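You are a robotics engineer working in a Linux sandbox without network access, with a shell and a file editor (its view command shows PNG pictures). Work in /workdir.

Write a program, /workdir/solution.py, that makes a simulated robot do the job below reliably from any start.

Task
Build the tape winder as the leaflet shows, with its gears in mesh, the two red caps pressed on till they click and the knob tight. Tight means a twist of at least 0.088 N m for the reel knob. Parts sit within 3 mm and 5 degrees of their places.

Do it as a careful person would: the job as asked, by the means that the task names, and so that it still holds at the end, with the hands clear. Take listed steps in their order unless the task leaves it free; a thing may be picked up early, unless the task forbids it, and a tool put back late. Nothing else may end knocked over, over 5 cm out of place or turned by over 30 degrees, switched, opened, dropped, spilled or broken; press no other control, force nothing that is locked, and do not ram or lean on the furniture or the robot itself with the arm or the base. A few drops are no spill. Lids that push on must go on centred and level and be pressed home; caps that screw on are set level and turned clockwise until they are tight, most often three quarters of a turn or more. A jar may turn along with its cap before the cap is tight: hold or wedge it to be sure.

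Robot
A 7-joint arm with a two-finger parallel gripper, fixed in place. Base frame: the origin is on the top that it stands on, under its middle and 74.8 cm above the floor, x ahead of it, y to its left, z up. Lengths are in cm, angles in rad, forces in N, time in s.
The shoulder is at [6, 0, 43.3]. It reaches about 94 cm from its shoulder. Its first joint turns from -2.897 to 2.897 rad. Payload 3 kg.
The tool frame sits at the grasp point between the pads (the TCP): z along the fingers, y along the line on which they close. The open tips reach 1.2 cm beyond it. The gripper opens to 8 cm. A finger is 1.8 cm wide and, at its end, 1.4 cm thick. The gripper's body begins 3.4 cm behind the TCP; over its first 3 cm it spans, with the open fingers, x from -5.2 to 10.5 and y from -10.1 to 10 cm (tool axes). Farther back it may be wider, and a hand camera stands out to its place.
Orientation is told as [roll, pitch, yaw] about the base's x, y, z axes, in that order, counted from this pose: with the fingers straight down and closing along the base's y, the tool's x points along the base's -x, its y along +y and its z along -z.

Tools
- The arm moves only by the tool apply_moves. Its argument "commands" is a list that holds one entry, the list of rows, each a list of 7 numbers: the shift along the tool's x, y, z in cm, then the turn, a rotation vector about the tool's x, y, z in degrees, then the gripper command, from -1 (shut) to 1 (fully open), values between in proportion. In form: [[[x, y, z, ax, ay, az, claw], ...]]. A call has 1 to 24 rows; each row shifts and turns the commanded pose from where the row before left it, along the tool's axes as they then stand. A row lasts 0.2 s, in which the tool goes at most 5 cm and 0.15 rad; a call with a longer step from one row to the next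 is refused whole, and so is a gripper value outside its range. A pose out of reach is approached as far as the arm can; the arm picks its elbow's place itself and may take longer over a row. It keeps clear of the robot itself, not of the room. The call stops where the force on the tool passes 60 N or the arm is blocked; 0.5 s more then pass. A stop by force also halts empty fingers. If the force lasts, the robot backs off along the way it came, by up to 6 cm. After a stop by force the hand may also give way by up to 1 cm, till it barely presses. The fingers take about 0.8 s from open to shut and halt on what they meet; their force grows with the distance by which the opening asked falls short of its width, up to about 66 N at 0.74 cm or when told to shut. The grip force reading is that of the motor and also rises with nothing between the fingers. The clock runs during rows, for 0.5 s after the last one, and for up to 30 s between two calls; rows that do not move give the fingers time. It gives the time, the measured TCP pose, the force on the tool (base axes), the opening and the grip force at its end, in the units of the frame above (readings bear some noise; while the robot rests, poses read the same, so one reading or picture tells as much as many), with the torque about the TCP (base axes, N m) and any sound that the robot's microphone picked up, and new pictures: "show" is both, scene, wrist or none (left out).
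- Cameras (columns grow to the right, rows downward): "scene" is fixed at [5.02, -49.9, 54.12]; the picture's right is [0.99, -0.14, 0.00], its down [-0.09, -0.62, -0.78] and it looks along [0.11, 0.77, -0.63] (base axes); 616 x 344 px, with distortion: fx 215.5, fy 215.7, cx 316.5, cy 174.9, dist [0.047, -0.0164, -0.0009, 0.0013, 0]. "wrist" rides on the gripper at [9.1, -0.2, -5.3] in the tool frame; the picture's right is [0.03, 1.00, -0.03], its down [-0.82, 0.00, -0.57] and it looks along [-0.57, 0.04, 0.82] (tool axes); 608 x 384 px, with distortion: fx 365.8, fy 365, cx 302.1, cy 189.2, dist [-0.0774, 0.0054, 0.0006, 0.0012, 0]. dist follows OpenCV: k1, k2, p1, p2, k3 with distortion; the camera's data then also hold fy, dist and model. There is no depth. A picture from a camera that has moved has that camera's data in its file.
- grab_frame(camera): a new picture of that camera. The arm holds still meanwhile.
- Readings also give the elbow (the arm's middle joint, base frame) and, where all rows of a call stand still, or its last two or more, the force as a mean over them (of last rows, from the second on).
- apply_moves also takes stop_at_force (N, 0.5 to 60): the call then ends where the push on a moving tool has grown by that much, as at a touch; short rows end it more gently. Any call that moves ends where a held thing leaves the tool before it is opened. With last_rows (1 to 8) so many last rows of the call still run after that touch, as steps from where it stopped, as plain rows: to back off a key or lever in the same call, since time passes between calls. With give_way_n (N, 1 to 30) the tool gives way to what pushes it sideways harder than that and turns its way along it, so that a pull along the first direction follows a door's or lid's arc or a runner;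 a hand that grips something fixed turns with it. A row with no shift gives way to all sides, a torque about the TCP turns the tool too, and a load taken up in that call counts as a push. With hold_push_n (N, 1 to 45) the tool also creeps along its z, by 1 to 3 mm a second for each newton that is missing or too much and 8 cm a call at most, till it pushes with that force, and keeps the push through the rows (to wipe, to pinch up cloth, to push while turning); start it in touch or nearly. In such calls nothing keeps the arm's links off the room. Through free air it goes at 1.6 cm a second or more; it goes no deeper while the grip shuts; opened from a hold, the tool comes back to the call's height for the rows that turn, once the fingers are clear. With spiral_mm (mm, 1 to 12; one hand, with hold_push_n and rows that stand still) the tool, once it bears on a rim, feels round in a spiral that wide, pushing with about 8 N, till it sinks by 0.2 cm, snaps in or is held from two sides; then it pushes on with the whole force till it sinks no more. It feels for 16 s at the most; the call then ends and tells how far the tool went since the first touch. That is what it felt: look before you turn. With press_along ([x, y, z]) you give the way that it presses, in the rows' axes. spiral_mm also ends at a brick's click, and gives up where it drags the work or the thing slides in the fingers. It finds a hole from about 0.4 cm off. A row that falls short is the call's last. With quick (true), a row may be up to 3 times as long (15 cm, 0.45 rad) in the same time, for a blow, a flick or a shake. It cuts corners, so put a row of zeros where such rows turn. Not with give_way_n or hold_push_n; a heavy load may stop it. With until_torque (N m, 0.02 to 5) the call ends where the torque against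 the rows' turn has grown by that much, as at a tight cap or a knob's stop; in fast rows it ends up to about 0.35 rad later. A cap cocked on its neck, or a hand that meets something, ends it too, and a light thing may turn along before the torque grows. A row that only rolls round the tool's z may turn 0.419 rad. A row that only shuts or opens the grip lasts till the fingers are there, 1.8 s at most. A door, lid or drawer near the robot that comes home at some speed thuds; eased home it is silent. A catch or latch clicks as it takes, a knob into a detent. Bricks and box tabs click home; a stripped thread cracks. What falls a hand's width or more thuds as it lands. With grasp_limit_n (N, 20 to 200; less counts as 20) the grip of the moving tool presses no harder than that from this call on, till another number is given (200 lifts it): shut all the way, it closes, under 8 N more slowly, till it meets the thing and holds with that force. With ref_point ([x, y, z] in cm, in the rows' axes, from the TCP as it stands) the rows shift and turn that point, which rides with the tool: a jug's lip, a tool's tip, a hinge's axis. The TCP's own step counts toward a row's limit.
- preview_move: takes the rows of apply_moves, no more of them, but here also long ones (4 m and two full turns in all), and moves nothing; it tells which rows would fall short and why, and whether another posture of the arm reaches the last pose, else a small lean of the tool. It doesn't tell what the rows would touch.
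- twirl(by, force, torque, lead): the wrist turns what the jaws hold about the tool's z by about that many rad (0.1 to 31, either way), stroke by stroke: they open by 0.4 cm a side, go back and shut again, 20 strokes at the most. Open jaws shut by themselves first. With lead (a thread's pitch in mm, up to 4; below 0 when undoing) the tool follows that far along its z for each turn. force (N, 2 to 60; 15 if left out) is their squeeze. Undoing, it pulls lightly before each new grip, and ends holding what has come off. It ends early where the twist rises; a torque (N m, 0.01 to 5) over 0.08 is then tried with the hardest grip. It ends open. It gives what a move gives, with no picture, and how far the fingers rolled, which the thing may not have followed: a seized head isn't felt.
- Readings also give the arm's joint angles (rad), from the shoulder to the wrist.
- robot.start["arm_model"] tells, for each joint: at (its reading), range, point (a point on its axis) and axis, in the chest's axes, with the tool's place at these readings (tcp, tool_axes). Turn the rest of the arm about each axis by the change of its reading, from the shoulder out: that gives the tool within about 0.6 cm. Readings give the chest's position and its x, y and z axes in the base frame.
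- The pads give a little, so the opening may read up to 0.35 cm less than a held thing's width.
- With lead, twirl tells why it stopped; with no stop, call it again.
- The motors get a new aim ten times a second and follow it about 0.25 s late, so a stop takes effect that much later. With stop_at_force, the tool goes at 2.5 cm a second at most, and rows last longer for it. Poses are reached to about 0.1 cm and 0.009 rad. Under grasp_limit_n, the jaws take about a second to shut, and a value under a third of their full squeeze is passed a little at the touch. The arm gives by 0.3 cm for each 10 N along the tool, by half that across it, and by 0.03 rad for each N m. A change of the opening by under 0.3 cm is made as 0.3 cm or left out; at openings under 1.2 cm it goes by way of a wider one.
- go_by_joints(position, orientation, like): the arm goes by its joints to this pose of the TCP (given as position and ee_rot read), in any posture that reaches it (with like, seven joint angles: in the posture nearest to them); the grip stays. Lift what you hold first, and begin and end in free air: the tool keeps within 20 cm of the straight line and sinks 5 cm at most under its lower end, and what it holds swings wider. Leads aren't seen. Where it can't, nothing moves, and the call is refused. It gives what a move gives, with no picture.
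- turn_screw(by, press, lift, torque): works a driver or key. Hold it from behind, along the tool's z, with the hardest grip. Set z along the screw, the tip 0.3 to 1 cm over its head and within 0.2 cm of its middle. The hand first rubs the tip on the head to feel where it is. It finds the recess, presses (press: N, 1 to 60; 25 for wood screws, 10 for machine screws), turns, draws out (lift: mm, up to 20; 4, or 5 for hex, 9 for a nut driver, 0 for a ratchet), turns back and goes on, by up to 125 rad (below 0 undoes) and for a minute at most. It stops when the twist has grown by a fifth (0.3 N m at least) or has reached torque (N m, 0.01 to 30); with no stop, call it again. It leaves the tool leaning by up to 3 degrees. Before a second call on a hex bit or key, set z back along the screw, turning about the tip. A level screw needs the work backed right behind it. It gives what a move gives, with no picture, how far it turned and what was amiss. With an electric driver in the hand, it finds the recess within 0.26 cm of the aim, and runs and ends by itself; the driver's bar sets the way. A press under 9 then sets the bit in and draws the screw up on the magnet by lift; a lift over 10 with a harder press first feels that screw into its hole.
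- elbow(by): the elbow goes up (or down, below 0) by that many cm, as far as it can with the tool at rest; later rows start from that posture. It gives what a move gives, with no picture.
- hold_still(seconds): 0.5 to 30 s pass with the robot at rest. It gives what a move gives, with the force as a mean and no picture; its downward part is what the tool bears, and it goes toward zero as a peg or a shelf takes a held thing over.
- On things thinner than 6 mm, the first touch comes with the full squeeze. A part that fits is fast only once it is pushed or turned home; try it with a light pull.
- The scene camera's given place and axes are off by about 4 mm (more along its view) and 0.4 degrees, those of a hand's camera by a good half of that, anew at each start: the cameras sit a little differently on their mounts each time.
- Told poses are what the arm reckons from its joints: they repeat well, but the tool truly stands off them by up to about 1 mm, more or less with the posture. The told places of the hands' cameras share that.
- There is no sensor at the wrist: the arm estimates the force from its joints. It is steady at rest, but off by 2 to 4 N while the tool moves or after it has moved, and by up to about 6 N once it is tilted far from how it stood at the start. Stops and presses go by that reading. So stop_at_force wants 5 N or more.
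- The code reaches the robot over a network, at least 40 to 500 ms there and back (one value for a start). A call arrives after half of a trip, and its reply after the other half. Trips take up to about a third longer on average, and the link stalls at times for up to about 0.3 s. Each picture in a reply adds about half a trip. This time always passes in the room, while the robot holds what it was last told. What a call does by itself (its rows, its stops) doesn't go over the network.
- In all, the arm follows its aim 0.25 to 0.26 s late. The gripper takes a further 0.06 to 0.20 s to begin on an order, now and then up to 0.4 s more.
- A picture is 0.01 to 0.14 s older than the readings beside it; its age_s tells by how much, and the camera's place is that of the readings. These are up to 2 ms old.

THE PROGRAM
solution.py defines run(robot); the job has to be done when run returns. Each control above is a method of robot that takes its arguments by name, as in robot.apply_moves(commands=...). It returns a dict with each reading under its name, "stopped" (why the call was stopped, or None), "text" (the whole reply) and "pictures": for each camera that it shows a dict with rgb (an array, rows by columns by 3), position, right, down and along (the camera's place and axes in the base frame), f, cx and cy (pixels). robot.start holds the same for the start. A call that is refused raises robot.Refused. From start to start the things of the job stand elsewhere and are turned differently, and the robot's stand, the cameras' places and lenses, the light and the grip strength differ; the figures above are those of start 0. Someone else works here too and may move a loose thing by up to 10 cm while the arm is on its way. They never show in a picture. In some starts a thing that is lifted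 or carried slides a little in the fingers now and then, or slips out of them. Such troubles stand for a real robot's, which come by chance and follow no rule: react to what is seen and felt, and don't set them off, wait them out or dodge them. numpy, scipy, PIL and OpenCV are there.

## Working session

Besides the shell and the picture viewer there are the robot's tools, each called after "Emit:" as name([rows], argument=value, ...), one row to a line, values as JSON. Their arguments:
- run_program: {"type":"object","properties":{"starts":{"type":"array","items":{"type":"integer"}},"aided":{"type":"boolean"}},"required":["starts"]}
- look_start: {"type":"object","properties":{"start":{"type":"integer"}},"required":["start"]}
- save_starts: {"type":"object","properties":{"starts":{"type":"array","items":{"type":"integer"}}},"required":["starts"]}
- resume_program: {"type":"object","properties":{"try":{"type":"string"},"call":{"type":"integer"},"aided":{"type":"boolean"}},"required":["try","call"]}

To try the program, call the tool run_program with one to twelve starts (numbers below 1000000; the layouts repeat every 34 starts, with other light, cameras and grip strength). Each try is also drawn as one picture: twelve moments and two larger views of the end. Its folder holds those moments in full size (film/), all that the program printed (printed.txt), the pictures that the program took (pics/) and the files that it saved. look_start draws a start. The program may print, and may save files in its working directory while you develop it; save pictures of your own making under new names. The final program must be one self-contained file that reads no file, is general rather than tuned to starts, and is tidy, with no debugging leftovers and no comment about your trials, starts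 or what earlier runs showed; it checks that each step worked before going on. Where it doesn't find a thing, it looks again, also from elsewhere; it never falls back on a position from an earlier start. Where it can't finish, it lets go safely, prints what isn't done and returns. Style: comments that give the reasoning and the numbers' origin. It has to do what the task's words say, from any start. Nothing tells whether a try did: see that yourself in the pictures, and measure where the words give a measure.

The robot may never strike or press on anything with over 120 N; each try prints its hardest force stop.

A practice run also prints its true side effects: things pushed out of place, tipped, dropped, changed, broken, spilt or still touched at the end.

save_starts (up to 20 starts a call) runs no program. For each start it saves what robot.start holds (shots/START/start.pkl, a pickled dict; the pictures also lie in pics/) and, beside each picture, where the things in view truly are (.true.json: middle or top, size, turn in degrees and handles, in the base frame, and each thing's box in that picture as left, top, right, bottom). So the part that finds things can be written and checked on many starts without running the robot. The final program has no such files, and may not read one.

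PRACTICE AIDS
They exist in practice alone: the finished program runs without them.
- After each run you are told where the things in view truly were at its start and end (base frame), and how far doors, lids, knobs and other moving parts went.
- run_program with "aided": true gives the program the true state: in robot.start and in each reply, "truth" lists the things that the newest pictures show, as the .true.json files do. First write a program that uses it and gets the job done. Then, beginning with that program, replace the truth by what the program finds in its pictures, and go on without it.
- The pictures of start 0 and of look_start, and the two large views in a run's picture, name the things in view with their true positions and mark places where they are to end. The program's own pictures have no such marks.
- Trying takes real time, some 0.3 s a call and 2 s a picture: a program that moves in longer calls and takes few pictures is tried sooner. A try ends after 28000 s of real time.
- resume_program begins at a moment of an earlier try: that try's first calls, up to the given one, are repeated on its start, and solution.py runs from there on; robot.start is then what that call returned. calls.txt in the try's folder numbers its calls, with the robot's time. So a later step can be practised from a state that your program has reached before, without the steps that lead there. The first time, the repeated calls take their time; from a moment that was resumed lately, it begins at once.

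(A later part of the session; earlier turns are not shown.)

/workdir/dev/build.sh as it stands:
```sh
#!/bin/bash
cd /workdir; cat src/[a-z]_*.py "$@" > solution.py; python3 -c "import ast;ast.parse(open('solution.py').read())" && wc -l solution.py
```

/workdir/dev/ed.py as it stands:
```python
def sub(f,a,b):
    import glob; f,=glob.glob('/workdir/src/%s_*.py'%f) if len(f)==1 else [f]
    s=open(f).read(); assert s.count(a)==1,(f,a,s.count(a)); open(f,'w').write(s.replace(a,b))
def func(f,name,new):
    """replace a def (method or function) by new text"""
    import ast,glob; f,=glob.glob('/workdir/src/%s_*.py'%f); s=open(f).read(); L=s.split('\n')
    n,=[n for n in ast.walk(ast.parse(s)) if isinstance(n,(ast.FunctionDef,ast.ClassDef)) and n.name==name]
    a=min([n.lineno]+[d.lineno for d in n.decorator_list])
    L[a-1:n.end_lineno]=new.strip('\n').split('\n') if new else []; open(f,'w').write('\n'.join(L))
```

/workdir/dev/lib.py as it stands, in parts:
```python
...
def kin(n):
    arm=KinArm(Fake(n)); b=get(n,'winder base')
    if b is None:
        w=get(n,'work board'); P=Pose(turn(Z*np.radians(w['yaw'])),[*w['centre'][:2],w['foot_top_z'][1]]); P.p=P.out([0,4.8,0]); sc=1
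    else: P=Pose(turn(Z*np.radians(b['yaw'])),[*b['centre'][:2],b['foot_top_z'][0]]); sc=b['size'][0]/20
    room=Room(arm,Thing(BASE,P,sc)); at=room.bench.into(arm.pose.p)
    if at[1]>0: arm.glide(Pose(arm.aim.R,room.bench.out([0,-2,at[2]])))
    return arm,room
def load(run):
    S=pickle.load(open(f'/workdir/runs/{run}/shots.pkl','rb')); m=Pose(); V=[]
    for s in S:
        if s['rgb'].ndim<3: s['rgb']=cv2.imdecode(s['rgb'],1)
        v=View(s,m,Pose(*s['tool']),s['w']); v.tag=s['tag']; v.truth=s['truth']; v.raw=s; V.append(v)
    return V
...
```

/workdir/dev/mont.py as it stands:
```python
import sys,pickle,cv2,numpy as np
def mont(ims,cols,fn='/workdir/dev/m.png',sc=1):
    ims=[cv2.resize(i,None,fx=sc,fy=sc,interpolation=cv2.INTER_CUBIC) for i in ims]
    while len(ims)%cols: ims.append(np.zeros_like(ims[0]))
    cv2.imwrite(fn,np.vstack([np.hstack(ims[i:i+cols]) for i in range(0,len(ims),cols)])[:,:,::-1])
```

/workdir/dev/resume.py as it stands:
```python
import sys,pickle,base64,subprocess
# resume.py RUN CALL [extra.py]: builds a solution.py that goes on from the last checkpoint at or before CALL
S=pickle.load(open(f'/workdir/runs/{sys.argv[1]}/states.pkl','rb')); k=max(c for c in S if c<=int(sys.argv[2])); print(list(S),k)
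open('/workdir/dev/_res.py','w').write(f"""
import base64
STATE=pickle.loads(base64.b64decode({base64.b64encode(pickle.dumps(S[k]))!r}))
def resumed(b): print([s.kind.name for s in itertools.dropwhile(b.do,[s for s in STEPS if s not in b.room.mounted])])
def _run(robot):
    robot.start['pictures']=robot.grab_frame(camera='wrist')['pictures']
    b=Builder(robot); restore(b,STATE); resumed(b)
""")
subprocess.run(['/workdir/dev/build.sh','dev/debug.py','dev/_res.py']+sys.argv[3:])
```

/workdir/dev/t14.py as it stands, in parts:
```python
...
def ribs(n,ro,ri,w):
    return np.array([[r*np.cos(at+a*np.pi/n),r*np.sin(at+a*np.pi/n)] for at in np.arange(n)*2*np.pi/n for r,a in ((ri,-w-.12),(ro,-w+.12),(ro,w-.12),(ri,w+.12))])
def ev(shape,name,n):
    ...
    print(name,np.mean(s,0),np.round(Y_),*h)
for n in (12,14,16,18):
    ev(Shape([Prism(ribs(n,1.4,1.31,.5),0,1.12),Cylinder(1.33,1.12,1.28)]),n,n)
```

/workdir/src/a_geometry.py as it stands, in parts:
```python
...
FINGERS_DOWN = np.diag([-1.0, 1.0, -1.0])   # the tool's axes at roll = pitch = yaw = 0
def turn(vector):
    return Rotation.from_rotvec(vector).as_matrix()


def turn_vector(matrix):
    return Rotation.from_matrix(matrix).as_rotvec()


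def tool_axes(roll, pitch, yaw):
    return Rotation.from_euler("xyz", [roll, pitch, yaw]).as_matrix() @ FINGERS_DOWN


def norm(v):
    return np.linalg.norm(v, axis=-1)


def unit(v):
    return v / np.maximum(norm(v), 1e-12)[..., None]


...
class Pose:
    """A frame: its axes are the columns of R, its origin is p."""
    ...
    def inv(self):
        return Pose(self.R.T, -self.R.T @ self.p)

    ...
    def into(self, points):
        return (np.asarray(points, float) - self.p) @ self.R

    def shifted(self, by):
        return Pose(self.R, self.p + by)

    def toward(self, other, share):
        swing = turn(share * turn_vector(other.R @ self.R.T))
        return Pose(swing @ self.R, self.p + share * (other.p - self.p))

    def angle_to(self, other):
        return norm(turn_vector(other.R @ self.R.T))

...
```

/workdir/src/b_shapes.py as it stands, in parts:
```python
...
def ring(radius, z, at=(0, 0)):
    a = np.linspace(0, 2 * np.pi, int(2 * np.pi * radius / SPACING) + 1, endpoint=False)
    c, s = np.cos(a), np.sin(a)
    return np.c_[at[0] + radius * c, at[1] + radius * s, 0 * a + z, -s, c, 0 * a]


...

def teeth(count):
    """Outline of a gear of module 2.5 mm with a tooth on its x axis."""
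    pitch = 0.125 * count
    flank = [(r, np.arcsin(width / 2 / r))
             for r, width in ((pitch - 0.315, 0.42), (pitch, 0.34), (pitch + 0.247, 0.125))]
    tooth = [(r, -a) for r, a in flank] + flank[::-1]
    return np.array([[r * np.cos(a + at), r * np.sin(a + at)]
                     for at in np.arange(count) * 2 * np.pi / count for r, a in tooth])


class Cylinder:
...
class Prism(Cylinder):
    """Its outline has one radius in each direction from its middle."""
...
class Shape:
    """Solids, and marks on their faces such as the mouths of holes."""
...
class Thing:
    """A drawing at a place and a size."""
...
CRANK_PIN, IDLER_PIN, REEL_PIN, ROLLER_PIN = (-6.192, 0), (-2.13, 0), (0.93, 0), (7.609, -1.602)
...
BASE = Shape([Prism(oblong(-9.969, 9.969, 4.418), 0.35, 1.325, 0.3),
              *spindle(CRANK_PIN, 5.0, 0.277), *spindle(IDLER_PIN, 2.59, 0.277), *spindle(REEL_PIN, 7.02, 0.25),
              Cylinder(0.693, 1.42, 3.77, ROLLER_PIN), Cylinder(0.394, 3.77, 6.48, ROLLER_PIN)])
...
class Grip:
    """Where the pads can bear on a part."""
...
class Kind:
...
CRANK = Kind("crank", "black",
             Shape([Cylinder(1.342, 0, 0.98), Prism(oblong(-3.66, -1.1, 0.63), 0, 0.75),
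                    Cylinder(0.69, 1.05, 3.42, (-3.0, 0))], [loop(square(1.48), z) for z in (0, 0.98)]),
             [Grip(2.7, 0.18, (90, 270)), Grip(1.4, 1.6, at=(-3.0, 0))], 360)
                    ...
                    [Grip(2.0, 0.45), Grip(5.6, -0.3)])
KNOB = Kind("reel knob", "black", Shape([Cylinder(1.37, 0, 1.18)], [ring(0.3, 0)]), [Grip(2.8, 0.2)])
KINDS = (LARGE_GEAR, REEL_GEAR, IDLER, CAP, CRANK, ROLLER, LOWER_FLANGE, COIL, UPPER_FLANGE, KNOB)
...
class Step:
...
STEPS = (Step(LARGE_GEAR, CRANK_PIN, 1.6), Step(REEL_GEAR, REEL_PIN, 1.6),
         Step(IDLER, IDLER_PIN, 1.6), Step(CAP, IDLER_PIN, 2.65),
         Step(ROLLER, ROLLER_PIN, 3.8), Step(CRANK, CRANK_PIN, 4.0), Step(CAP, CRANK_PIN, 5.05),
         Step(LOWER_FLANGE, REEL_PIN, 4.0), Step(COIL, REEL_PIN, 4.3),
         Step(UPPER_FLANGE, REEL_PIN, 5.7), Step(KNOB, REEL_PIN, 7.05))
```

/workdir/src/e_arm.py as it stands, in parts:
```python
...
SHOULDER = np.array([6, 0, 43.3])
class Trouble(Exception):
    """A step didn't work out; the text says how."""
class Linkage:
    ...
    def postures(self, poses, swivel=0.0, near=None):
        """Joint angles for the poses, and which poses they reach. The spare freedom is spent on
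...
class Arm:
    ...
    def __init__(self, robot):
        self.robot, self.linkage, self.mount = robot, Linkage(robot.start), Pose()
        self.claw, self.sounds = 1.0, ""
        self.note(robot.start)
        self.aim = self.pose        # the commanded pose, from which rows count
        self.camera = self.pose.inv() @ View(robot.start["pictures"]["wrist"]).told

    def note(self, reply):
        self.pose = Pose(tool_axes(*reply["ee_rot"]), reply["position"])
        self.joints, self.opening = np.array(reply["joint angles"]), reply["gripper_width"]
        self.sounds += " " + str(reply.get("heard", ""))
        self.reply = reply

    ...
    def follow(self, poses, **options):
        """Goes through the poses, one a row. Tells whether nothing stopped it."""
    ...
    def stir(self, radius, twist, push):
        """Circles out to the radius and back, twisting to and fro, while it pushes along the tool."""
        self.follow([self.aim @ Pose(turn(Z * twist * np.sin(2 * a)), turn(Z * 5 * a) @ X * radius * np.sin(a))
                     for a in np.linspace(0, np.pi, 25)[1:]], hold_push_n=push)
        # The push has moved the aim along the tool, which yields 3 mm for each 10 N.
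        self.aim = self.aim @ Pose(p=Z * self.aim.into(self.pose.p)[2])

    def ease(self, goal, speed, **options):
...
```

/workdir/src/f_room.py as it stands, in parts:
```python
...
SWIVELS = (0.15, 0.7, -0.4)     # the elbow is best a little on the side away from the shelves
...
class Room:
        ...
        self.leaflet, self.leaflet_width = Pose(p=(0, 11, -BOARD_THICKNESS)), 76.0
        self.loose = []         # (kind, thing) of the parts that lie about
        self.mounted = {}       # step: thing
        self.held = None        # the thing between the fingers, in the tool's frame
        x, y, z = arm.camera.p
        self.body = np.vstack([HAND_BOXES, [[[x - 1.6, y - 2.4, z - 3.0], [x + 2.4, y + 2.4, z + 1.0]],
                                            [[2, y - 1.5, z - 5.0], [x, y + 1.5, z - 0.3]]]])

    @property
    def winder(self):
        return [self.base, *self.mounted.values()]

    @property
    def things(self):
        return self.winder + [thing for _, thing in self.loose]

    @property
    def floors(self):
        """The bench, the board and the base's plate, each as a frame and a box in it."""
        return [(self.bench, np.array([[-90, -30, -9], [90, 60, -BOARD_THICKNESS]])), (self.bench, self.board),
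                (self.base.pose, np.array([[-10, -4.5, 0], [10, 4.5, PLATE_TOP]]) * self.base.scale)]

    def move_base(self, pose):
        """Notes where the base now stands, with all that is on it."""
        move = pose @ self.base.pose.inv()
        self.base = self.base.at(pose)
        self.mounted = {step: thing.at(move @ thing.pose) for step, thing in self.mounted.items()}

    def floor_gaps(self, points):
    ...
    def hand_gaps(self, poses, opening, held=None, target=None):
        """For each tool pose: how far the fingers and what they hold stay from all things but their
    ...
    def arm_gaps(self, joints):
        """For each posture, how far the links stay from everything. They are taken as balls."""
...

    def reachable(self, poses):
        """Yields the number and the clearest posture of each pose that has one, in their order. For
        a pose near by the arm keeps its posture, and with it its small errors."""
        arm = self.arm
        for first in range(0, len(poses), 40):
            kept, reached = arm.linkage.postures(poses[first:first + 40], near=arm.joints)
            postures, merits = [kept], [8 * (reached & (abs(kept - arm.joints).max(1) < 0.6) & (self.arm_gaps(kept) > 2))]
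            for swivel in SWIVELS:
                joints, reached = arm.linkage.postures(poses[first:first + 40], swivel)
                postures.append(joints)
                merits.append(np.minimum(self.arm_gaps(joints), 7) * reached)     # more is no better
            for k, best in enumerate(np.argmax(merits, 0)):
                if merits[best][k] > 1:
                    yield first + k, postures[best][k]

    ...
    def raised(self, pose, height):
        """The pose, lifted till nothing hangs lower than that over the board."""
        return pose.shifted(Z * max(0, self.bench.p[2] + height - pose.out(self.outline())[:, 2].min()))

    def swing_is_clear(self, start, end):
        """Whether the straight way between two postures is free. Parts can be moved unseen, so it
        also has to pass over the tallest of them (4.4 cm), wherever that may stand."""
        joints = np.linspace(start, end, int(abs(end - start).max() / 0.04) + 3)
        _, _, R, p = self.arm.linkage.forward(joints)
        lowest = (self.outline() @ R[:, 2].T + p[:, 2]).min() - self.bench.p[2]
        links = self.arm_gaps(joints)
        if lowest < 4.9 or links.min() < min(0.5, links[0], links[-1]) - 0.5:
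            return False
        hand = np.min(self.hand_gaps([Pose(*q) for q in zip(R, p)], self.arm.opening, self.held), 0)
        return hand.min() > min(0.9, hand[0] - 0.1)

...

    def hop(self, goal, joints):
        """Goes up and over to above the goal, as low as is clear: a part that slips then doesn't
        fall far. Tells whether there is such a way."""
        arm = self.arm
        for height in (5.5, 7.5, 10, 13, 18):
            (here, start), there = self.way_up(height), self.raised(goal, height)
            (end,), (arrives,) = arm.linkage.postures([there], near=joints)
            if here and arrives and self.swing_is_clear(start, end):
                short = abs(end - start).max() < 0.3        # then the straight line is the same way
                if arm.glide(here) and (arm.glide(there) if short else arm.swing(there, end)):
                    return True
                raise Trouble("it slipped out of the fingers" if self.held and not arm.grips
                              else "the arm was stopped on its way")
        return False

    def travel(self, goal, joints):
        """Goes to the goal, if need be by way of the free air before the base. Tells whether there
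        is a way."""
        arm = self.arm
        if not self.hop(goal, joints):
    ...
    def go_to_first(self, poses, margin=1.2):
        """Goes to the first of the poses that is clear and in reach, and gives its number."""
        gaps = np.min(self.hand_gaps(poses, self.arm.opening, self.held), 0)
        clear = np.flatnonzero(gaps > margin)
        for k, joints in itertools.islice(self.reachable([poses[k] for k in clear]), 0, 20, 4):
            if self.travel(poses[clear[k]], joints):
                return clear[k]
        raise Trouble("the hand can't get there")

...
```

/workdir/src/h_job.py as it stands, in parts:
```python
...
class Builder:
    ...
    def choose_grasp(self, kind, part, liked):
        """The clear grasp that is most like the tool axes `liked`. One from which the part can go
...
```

```bash
cd /workdir/dev && python3 - <<'EOF'
s=open('t14.py').read(); s=s[:s.index('for n in (12')]
s+='''
for ro,ri,w,r,h in ((1.4,1.31,.5,1.33,1.28),(1.42,1.33,.5,1.33,1.28),(1.42,1.33,.4,1.33,1.28),(1.42,1.33,.6,1.33,1.28),(1.42,1.33,.5,1.33,1.24),(1.42,1.33,.5,1.31,1.27),(1.44,1.35,.5,1.33,1.26)):
    ev(Shape([Cylinder(r,0.02,h)][:0]+[Prism(ribs(18,ro,ri,w),0,.001),Cylinder(r,0.001,h)]),(ro,ri,w,r,h),18)
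ev(Shape([Cylinder(1.33,0,1.29)],[ring(1.4,0)]),'round',18)
ev(Shape([Cylinder(1.35,0,1.28)]),'round',18)
'''
open('t14.py','w').write(s)
EOF
python3 t14.py | tail -9
```

```text
(1.4, 1.31, 0.5, 1.33, 1.28) [0.42 0.01] [-6. -6. -7. -6. -7.] [ 0.57 -0.02  0.03 -0.59] [ 0.5  -0.02 -0.02 -0.39] [ 0.51 -0.06  0.03  0.35]
(1.42, 1.33, 0.5, 1.33, 1.28) [ 0.4 -0. ] [-6. -7. -7. -6. -7.] [ 0.57 -0.03  0.03 -0.3 ] [ 0.47 -0.03 -0.02 -0.19] [ 0.47 -0.08  0.04  0.44]
(1.42, 1.33, 0.4, 1.33, 1.28) [0.39 0.01] [-6. -6. -7. -6. -7.] [ 0.52 -0.01  0.02 -0.29] [ 0.44 -0.01 -0.03 -0.1 ] [ 0.46 -0.06  0.03  0.36]
(1.42, 1.33, 0.6, 1.33, 1.28) [ 0.38 -0.  ] [-6. -6. -7. -6. -7.] [ 0.52 -0.03  0.03 -0.19] [ 0.46 -0.04 -0.01 -0.19] [ 0.47 -0.08  0.04  0.48]
(1.42, 1.33, 0.5, 1.33, 1.24) [0.42 0.03] [-6. -7. -6. -6. -7.] [ 0.55 -0.02 -0.   -1.42] [ 0.45 -0.04 -0.04 -1.78] [ 0.46 -0.03 -0.03  0.39]
(1.42, 1.33, 0.5, 1.31, 1.27) [0.4  0.02] [-6. -7. -7. -6. -6.] [ 0.57 -0.03  0.01 -0.96] [ 0.48 -0.03 -0.03 -0.79] [ 0.49 -0.09  0.03 -0.25]
(1.44, 1.35, 0.5, 1.33, 1.26) [ 0.37 -0.01] [-6. -6. -7. -6. -7.] [ 0.52 -0.04  0.02 -0.4 ] [ 0.41 -0.04 -0.03 -0.27] [ 0.42 -0.08  0.02  0.43]
round [ 0.37 -0.  ] [ 7.  7. -7. -7. -7.] [ 0.38 -0.02  0.04 -0.39] [ 0.38 -0.03 -0.01 -0.19] [ 0.33 -0.04  0.03  0.41]
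round [0.4  0.03] [-7. -7.  0.  7.  7.] [ 0.43 -0.    0.05 -3.14] [ 0.35 -0.   -0.03  0.5 ] [ 0.4  -0.01  0.01  1.  ]
```

```bash
cd /workdir && W=330 dev/lg 017_start18 | awk '/\] crank$/{p=1} p' | head -24; grep "stock.*crank" runs/017_start18/log.txt | head -2; echo; W=260 dev/lg 017_start22 480 548 | grep -v gear
```

```text
[212] crank
[216] REFUSED go_by_joints it found no way there; nothing moved
[221]    ! apply_moves None None True [19.8  -5.51  7.72]
[221] TROUBLE the arm was stopped on its way 3.010
[223]    ! apply_moves None None True [20.41 -5.62  9.33]
[223] crank
[236]   base 0.453 1 [-0.03 -0.06  0.  ] [-0.1   0.01  0.13]
[236]   gear 0.245 0.514
[236]   gear -0.240 0.440
[240] REFUSED go_by_joints it found no way there; nothing moved
[245]    ! apply_moves None None True [19.77 -5.42  7.75]
[245] TROUBLE the arm was stopped on its way 2.800
[247]    ! apply_moves None None True [20.14 -5.5   8.76]
[247] crank
[260]   base 0.451 1 [-0.02  0.05 -0.03] [0.04 0.08 0.04]
[260]   gear 0.160 0.552
[260]   gear -0.336 0.409
[264] REFUSED go_by_joints it found no way there; nothing moved
[269]    ! apply_moves None None True [19.83 -5.43  7.72]
[269] TROUBLE the arm was stopped on its way 2.820
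[271]    ! apply_moves None None True [20.32 -5.56  9.24]
[271] crank
[284]   base 0.488 1 [ 0.   -0.02 -0.01] [ 0.04  0.05 -0.06]
[284]   gear 0.290 0.549
[29]   stock  crank 0.542 [18.86 -8.63  2.58] 0.281
[236]   stock  crank 0.529 [18.88 -8.63  2.6 ] 0.133

[480]   base 0.448 1 [ 0.01  0.01 -0.08] [-0.05  0.06 -0.06]
[480]   check 0.689 [-0.05 -0.04  0.11] 0.181
[480] upper flange
[486]   close 0.802 [ 54.52 -68.16   0.99] [-0.09 -0.06  0.09] 0.250 detour 0.609
[492]   grip [-0.02  0.01 -0.04] -0.106 33.400
[500]   put down [ 28.66 -60.1    1.02] 0.104
[501] TROUBLE there is no free way to it 3.280
[503] upper flange
[504] TROUBLE the hand can't get there 7.980
[506] upper flange
[520]   base 0.456 1 [-0.08  0.08 -0.02] [-0.03  0.06  0.33]
[525]   close 0.682 [ 28.69 -60.01   0.94] [ 0.01 -0.03  0.01] 0.610 detour 0.000
[532]   grip [-0.01  0.01 -0.11] -0.146 33.000
[533]   mount gaps 0.468 3.246 0.050
[539]   held 0.538 [ 0.03  0.03 -0.02] [ 0.03  0.53 -0.04] 1.720
[539]   base 0.551 1 [ 0.02  0.03 -0.07] [-0.14 -0.06 -0.22]
[542]   over [-0.02  0.    0.15]
[543]   down [ 0.06 -0.04  0.09] [ 0.7 -0.2  1.4] 1.720 32.900
[548]   base 0.439 1 [ 0.06 -0.06 -0.04] [-0.18 -0.08  0.03]
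[548]   check 0.492 [-0.04  0.03  0.15] 0.316
[548] reel knob
```

```bash
cd /workdir && cat > dev/exp5.py <<'EOF'

def resumed(b):
    arm,room=b.arm,b.room
    part=[t for k,t in room.loose if k is CRANK][0]; outward=part.middle-SHOULDER
    g=b.choose_grasp(CRANK,part,tool_axes(0,0,np.arctan2(outward[1],outward[0])+0.3))
    E=lambda P:np.round(Rotation.from_matrix(P.R@FINGERS_DOWN).as_euler('xyz'),2)
    print(part.pose.p,part.pose.yaw,g.tool.p,E(g.tool),g.detour,g.joints)
    try: room.travel(room.raised(g.before,5.5),g.joints)
    except Trouble: print(arm.reply['text'])
    print(arm.pose.p,E(arm.pose),room.hand_gaps([arm.pose,g.tool,room.raised(g.before,5.5)],arm.opening))
    s=arm.aim.inv()@g.tool
    o=b.robot.preview_move(commands=[[np.r_[s.p,np.degrees(turn_vector(s.R)),arm.claw].tolist()]]); print(o)
EOF
python3 dev/resume.py 017_start18 212 dev/exp5.py; cat dev/t12.py
```

```text
1710 solution.py
[29, 79, 109, 142, 185, 212, 223, 247, 271, 297, 324, 351] 212
# plans every layout with a kinematic arm
from lib import *
import lib
lib.log=lambda *a: None
def world(n):
    arm,room=kin(n); B=Builder.__new__(Builder); B.arm,B.room=arm,room; sc=room.base.scale
    w=get(n,'work board'); l=get(n,'leaflet')
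    if w: c=room.bench.into(w['centre']); room.board=np.array([[*(c[:2]-np.array(w['size'][:2])/2),-.82],[*(c[:2]+np.array(w['size'][:2])/2),0]])
    if l:
        P=room.bench.inv()@Pose(turn(Z*np.radians(l['yaw'])),l['centre']); P.p=P.out([0,-l['size'][1]/2-.4,0]); P.p[2]=-.82; room.leaflet,room.leaflet_width=P,l['size'][0]+2.5
    for t in L[n].values():
        if t['name'] in NAMES:
            k=NAMES[t['name']]; th=Thing(k.shape,Pose(),sc).around(np.array(t['centre']),turn(Z*np.radians(t['yaw'])))
            th.pose.p[2]=room.floor_under(th.cloud).max(); room.loose.append((k,th))
    return B
if __name__=='__main__':
  for n in eval(sys.argv[1]):
    B=world(n); arm,room=B.arm,B.room; txt=''; t0=time.time()
    for st in STEPS:
        k=st.kind
        try:
            for _ in range(3):
                c=[t for kk,t in room.loose if kk is k]
                if not c: txt+=' (no %s)'%k.name; break
                part=min(c,key=lambda t:norm(t.middle-room.base.middle)); o=part.middle-SHOULDER
                g=B.choose_grasp(k,part,tool_axes(0,0,np.arctan2(o[1],o[0])+.3)); arm.opening=g.opening
                assert room.travel(room.raised(g.before,5.5),g.joints),'way'
                B.side_look(); back=-g.tool.R[:,2]
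                assert room.travel(g.before,g.joints),'before'
                assert arm.glide(g.tool),'down'
                room.loose.remove((k,part)); room.held=part.at(arm.pose.inv()@part.pose); arm.opening=g.width; arm.glide(g.before)
                if g.detour: txt+=' %s %.2f;'%(k.name,g.detour); B.put_down(k)
                else:
                    B.go_over(st); a,q=arm.aim,arm.joints; B.side_look(); assert room.travel(a,q),'back'; break
        except (Trouble,AssertionError) as e: txt+=' FAIL %s %s;'%(k.name,e); room.loose=[x for x in room.loose if x[1] is not part]
        room.held=None; room.mounted[st]=Thing(k.shape,B.seat(st),room.base.scale)
    print(n,'%.0fs'%(time.time()-t0),txt,flush=True)
```

Emit:
resume_program(try="017_start18", call=212, aided=true)

```text
start 18: the program ran to its end; ended at 345 s after 4 calls; force stops 0; side effects: none; picture: runs/021_start18/film.png
truly, at the start (base frame, cm): large gear middle [26.6, -6.0, 2.6], turned -32.0 degrees; idler gear middle [18.4, -26.6, 1.4], turned 83.0 degrees; reel gear middle [42.2, -38.6, 2.9], turned -106.0 degrees; crank middle [18.9, -8.6, 2.7], turned -179.0 degrees; lower flange middle [67.2, -35.3, 1.7], turned 79.0 degrees; label tape coil middle [57.3, -51.6, 1.5], turned -25.0 degrees; upper flange middle [49.3, -42.0, 1.5], turned 136.0 degrees; guide roller middle [48.7, -34.8, 2.0], turned -132.0 degrees; spindle cap middle [23.0, -15.1, 1.5], turned -176.0 degrees; spindle cap middle [33.7, -25.5, 1.5], turned -118.0 degrees; reel knob middle [25.1, -29.7, 1.6], turned 65.0 degrees; work board middle [38.5, -23.8, 0.4], turned -33.0 degrees; winder base middle [41.2, -19.8, 4.8], turned -33.0 degrees
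truly, at the end (base frame, cm): large gear middle [35.9, -16.3, 4.2], turned -34.0 degrees; idler gear middle [39.4, -18.6, 3.0], turned -78.0 degrees; reel gear middle [42.0, -20.4, 4.5], turned -124.0 degrees; crank middle [18.9, -8.6, 2.7], turned -179.0 degrees; lower flange middle [67.2, -35.3, 1.7], turned 79.0 degrees; label tape coil middle [57.3, -51.6, 1.5], turned -25.0 degrees; upper flange middle [49.3, -42.0, 1.5], turned 136.0 degrees; guide roller middle [46.8, -25.5, 5.9], turned -136.0 degrees; spindle cap middle [23.0, -15.1, 1.5], turned -176.0 degrees; spindle cap middle [39.4, -18.6, 4.2], turned 178.0 degrees; reel knob middle [25.1, -29.7, 1.6], turned 65.0 degrees; winder base middle [41.2, -19.8, 4.8], turned -34.0 degrees; work board middle [38.5, -23.9, 0.4], turned -33.0 degrees; leaflet middle [60.5, -5.9, 13.3], turned -31.0 degrees
[17.66 -8.63  0.82] -3.1392747271780452 [20.73 -8.63  3.92] [-0.   -0.35  2.88] 0.7536728156444742 [-0.33  0.61 -0.19  2.97 -0.34 -0.1  -3.05]
[21.69 -8.85  7.74] [-0.   -0.35  2.88] [[2.36 0.8  2.37]
 [5.5  1.67 5.5 ]
 [3.54 1.63 3.54]]
{'stopped': None, 'text': 'every row is in reach', 'every row is in reach': '', 'truth': [{'name': 'large gear', 'centre': [35.9, -16.3, 4.2], 'size': [5.7, 5.7, 3.5], 'yaw': -34.0, 'tilt': 0, 'foot_top_z': [2.5, 6.0]}, {'name': 'idler gear', 'centre': [39.4, -18.6, 3.0], 'size': [3.6, 3.6, 1.0], 'yaw': -78.0, 'tilt': 0, 'foot_top_z': [2.5, 3.5]}, {'name': 'reel gear', 'centre': [42.0, -20.4, 4.5], 'size': [3.6, 3.6, 4.1], 'yaw': -124.0, 'tilt': 0, 'foot_top_z': [2.5, 6.6]}, {'name': 'crank', 'centre': [18.9, -8.6, 2.7], 'size': [5.2, 2.8, 3.7], 'yaw': -179.0, 'tilt': 0, 'foot_top_z': [0.8, 4.5]}, {'name': 'lower flange', 'centre': [67.2, -35.3, 1.7], 'size': [5.8, 5.8, 1.7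], 'yaw': 79.0, 'tilt': 0, 'foot_top_z': [0.8, 2.6]}, {'name': 'label tape coil', 'centre': [57.3, -51.6, 1.5], 'size': [4.9, 4.9, 1.4], 'yaw': -25.0, 'tilt': 0, 'foot_top_z': [0.8, 2.3]}, {'name': 'upper flange', 'centre': [49.3, -42.0, 1.5], 'size': [5.8, 5.8, 1.3], 'yaw': 136.0, 'tilt': 0, 'foot_top_z': [0.8, 2.2]}, {'name': 'guide roller', 'centre': [46.8, -25.5, 5.9], 'size': [2.3, 2.3, 2.3], 'yaw': -136.0, 'tilt': 0, 'foot_top_z': [4.7, 7.0]}, {'name': 'spindle cap', 'centre': [23.0, -15.1, 1.5], 'size': [1.5, 1.5, 1.2], 'yaw': -176.0, 'tilt': 0, 'foot_top_z': [0.8, 2.1]}, {'name': 'spindle cap', 'centre': [39.4, -18.6, 4.2], 'size': [1.5, 1.5, 1.2], 'yaw': 178.0, 'tilt': 0, 'foot_top_z': [3.6, 4.8]}, {'name': 'reel knob', 'centre': [25.1, -29.7, 1.6], 'size': [2.9, 2.9, 1.4], 'yaw': 65.0, 'tilt': 0, 'foot_top_z': [0.8, 2.3]}, {'name': 'winder base', 'centre': [41.2, -19.8, 4.8], 'size': [20.6, 9.2, 8.0], 'yaw': -34.0, 'tilt': 0, 'foot_top_z': [0.8, 8.8]}, {'name': 'work board', 'centre': [38.5, -23.9, 0.4], 'size': [62.9, 29.0, 0.9], 'yaw': -33.0, 'tilt': 0, 'foot_top_z': [0.0, 0.8]}, {'name': 'leaflet', 'centre': [60.5, -5.9, 13.3], 'size': [42.2, 19.4, 26.7], 'yaw': -31.0, 'tilt': 0, 'foot_top_z': [0.0, 26.7]}], 'pictures': {}}
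```

```bash
cd /workdir/dev && python3 - <<'EOF'
from lib import *
S=pickle.load(open('/workdir/runs/017_start22/states.pkl','rb'))
import json,glob
for c in (503,506):
    P=Pose(*S[c]['aim']); print(c,P.p,Rotation.from_matrix(P.R@FINGERS_DOWN).as_euler('xyz'))
s=S[503]; arm,room=kin(22); sc=s['base'][1]; P=lambda p:Pose(*p)
room.base=Thing(BASE,P(s['base'][0]),sc); room.bench,room.board,room.leaflet,room.leaflet_width=P(s['bench']),s['board'],P(s['leaflet']),s['lw']
room.loose=[(KINDS[k],Thing(KINDS[k].shape,P(p),sc)) for k,p in s['loose']]; room.mounted={STEPS[k]:Thing(STEPS[k].kind.shape,P(p),sc) for k,p in s['mounted']}
a=P(s['aim'])@Pose(p=2.5*Z)
print(arm.linkage.range.T)
for sw in SWIVELS:
    (q,),ok=arm.linkage.postures([a],sw); print(sw,q,ok,room.arm_gaps(q[None]))
    arm.joints=q; arm.aim=arm.pose=a; arm.opening=3.28
    for h in (5.5,10):
        top=room.raised(a,h); way=[a.toward(top,s) for s in np.linspace(0,1,5)]; po,re=arm.linkage.postures(way,near=q)
        print('  ',h,re,room.hand_gaps(way,3.28)[2],room.arm_gaps(po))
EOF
```

```text
503 [ 29.07 -57.19   6.31] [0.  0.6 1.4]
506 [ 29.32 -55.79   8.37] [0.  0.6 1.4]
[[-2.86 -1.73 -2.86  0.1  -2.86 -0.58 -3.65]
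 [ 2.86  1.73  2.86  3.04  2.86  3.12  2.08]]
0.15 [-0.69  1.08 -0.32  1.92  0.79 -0.28 -3.  ] [ True] [1.12]
   5.5 [ True  True  True  True  True] [2.3  2.74 3.27 3.88 4.36] [1.08 1.   0.9  0.78 0.25]
   10 [ True  True  True  True  True] [2.3  3.54 4.66 5.82 7.3 ] [ 1.08  0.85 -0.26 -1.57 -2.82]
0.7 [-0.87  1.08 -0.08  1.77  1.26 -0.39 -3.61] [False] [4.19]
   5.5 [ True  True  True  True  True] [2.3  2.74 3.27 3.88 4.36] [4.01 3.31 2.6  1.88 1.15]
   10 [ True  True  True  True  True] [2.3  3.54 4.66 5.82 7.3 ] [ 4.01  2.27  0.5  -1.3  -2.73]
-0.4 [-0.61  1.09 -0.5   2.    0.18 -0.26 -2.35] [ True] [-1.01]
   5.5 [ True  True  True  True  True] [2.3  2.74 3.27 3.88 4.36] [-1.01 -0.98 -0.95 -0.91 -0.88]
   10 [ True  True  True  True  True] [2.3  3.54 4.66 5.82 7.3 ] [-1.01 -0.93 -0.85 -1.55 -2.64]
```

```bash
cd /workdir/dev && python3 - <<'EOF'
from ed import *
# shapes
sub('b','''def teeth(count):
    """Outline of a gear of module 2.5 mm with a tooth on its x axis."""
    pitch = 0.125 * count
    flank = [(r, np.arcsin(width / 2 / r))
             for r, width in ((pitch - 0.315, 0.42), (pitch, 0.34), (pitch + 0.247, 0.125))]
    tooth = [(r, -a) for r, a in flank] + flank[::-1]
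    return np.array([[r * np.cos(a + at), r * np.sin(a + at)]
                     for at in np.arange(count) * 2 * np.pi / count for r, a in tooth])
''','''def cogs(count, *widths):
    """Outline with so many cogs, one of them on the x axis. Their width is given at some radii."""
    flank = [(r, np.arcsin(width / 2 / r)) for r, width in widths]
    cog = [(r, -a) for r, a in flank] + flank[::-1]
    return np.array([[r * np.cos(a + at), r * np.sin(a + at)]
                     for at in np.arange(count) * 2 * np.pi / count for r, a in cog])


def teeth(count):
    pitch = 0.125 * count       # the gears' module is 2.5 mm
    return cogs(count, (pitch - 0.315, 0.42), (pitch, 0.34), (pitch + 0.247, 0.125))
''')
sub('b','''KNOB = Kind("reel knob", "black", Shape([Cylinder(1.37, 0, 1.18)], [ring(0.3, 0)]), [Grip(2.8, 0.2)])''',
'''KNOB = Kind("reel knob", "black",       # its ribs show only in the outline of its foot
            Shape([Prism(cogs(18, (1.31, 0.28), (1.4, 0.19)), 0, 0.001), Cylinder(1.33, 0.001, 1.28)], [ring(0.3, 0)]),
            [Grip(2.75, 0.2)], 20)''')
sub('b','Step(KNOB, REEL_PIN, 7.05)','Step(KNOB, REEL_PIN, 7.1)')
# arm
func('e','glide','''
    @property
    def false_alarm(self):
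        """Whether the robot stopped for a lost part while the fingers are only set to a width. So
        lightly held, a part is taken for lost when it merely gives."""
        return "left the tool" in str(self.reply["stopped"]) and self.claw > -1

    def glide(self, goal, speed=12.0, **options):
        """Goes straight to the goal at about so many cm a second. Tells whether nothing stopped it."""
        count = int(max(norm(goal.p - self.aim.p) / (0.2 * speed), self.aim.angle_to(goal) / 0.12) + 0.999)
        return (self.follow([self.aim.toward(goal, (k + 1) / count) for k in range(count)], **options)
                or self.false_alarm and self.glide(goal, speed, **options))
''')
func('e','swing','''
    def roll(self, angle, stride=0.3, **options):
        """Turns about the tool's z by so much a row; above zero that is clockwise from above."""
        angles = np.linspace(0, angle, int(abs(angle) / stride) + 2)[1:]
        return self.follow([self.aim @ Pose(turn(Z * a)) for a in angles], **options)

    def swing(self, goal, joints):
        """Goes by the joints to the goal in the given posture. Tells whether nothing stopped it."""
        angles = Rotation.from_matrix(goal.R @ FINGERS_DOWN).as_euler("xyz")
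        self.note(self.robot.go_by_joints(position=goal.p.tolist(), orientation=angles.tolist(), like=joints.tolist()))
        self.aim = self.pose if self.reply["stopped"] else goal
        return not self.reply["stopped"] or self.false_alarm and self.swing(goal, joints)
''')
sub('e','''                self.aim = self.pose
                return False
        return True
''','''                self.aim = self.pose
                return False
        if "hold_push_n" in options:        # the push has moved the aim along the tool
            self.aim = self.aim @ Pose(p=Z * self.aim.into(self.pose.p)[2])
        return True
''')
sub('e','''        # The push has moved the aim along the tool, which yields 3 mm for each 10 N.
        self.aim = self.aim @ Pose(p=Z * self.aim.into(self.pose.p)[2])
''','')
# room
func('f','way_up','''
    def way_up(self, pose, joints, height, drifts):
        """A pose at that height to which the hand can rise, and its posture, or nothing. Where it is
        cramped it also has to drift toward the middle of its reach, or away from the leaflet."""
        outward = (pose.p - SHOULDER) * [1, 1, 0]
        for drift, toward in itertools.product(drifts, (unit(outward) * np.sign(50 - norm(outward)), -self.bench.R[:, 1])):
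            top = self.raised(pose, height).shifted(drift * toward)
            way = [pose.toward(top, share) for share in np.linspace(0, 1, 5 + drift)]
            postures, reached = self.arm.linkage.postures(way, near=joints)
            fingers, _, body = self.hand_gaps(way, self.arm.opening, self.held)
            gaps = np.array([body, self.arm_gaps(postures), fingers if drift else body])
            if reached[1:].all() and (gaps.min(1) > np.minimum(0.3, gaps[:, 0] - 0.1)).all() and gaps[2, 0] * drift >= 0:
                return top, postures[-1]
        return None, None
''')
func('f','hop','''
    def hop(self, goal, joints):
        """Goes up and over to above the goal, as low as is clear: a part that slips then doesn't
        fall far. Tells whether there is such a way."""
        arm = self.arm
        for drifts, height in itertools.product(((0, 3, 6, 9), (9, 6, 0)), (5.5, 7.5, 10, 13, 18)):
            here, start = self.way_up(arm.aim, arm.joints, height, drifts)
            there, end = self.way_up(self.raised(goal, 5.5), joints, height, drifts)
            if here and there and self.swing_is_clear(start, end):
                short = abs(end - start).max() < 0.3        # then the straight line is the same way
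                try:
                    if arm.glide(here) and (arm.glide(there) if short else arm.swing(there, end)):
                        return True
                except arm.robot.Refused:       # close to its own stand the robot plans no ways
                    continue
                raise Trouble("it slipped out of the fingers" if self.held and not arm.grips
                              else "the arm was stopped on its way")
        return False
''')
sub('f','return hand.min() > min(0.9, hand[0] - 0.1)','return hand.min() > np.clip(hand[0] - 0.1, 0.3, 0.9)')
sub('f','''    def reachable(self, poses):''','''    def reachable(self, poses, margin=1):''')
sub('f','''(self.arm_gaps(kept) > 2))]''','''(self.arm_gaps(kept) > margin + 1))]''')
sub('f','if merits[best][k] > 1:','if merits[best][k] > margin:')
sub('f','''        for k, joints in itertools.islice(self.reachable([poses[k] for k in clear]), 0, 20, 4):
            if self.travel(poses[clear[k]], joints):
                return clear[k]
''','''        for elbow_room in (3.5, 1):
            for k, joints in itertools.islice(self.reachable([poses[k] for k in clear], elbow_room), 0, 12, 4):
                if self.travel(poses[clear[k]], joints):
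                    return
''')
sub('f','"""Goes to the first of the poses that is clear and in reach, and gives its number."""','"""Goes to the first of the poses that is clear and in reach."""')
EOF
grep -n "go_to_first" ../src/*.py; grep -h "commanded pose" ../runs/01[5-8]*/log.txt ../runs/018_start7/printed.txt | cut -c1-700 | sort | uniq | tail -4
```

```text
../src/f_room.py:203:    def go_to_first(self, poses, margin=1.2):
../src/f_room.py:224:        self.go_to_first(poses, margin)
../src/h_job.py:95:        room.go_to_first([here.shifted(x * ahead + y * np.cross(Z, ahead) + rise * Z)
../src/h_job.py:207:        room.go_to_first(poses, 0.4)
[449]    ! apply_moves None stopped in row 6: the force on the tool passed its limit at 69 N (the readings are from after the stop); the commanded pose is now the measured one False [57.69 21.84  8.83]
[576]    ! apply_moves None stopped in row 3: the force on the tool passed its limit at 73 N (the readings are from after the stop); the commanded pose is now the measured one False [ 22.95 -45.52   8.27]
[623]    ! apply_moves None stopped in row 2: the force on the tool passed its limit at 60 N (the readings are from after the stop); the commanded pose is now the measured one False [ 36.77 -43.47   8.26]
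{'time_s': 566.5, 'position': [40.67, -31.15, 9.11], 'ee_rot': [0.002, 0.054, -0.908], 'wrist_force': [0.6, 2.7, 0.8], 'wrist_torque': [-0.27, -0.02, 0.15], 'gripper_width': 2.54, 'gripper_force': 35.1, 'fingers rolled': None, 'strokes': None, 'stopped': "stopped in row 3: the force on the tool changed by as much as was asked; the commanded pose now lies on the row's line, as far along as the tool got", 'heard': None}
```

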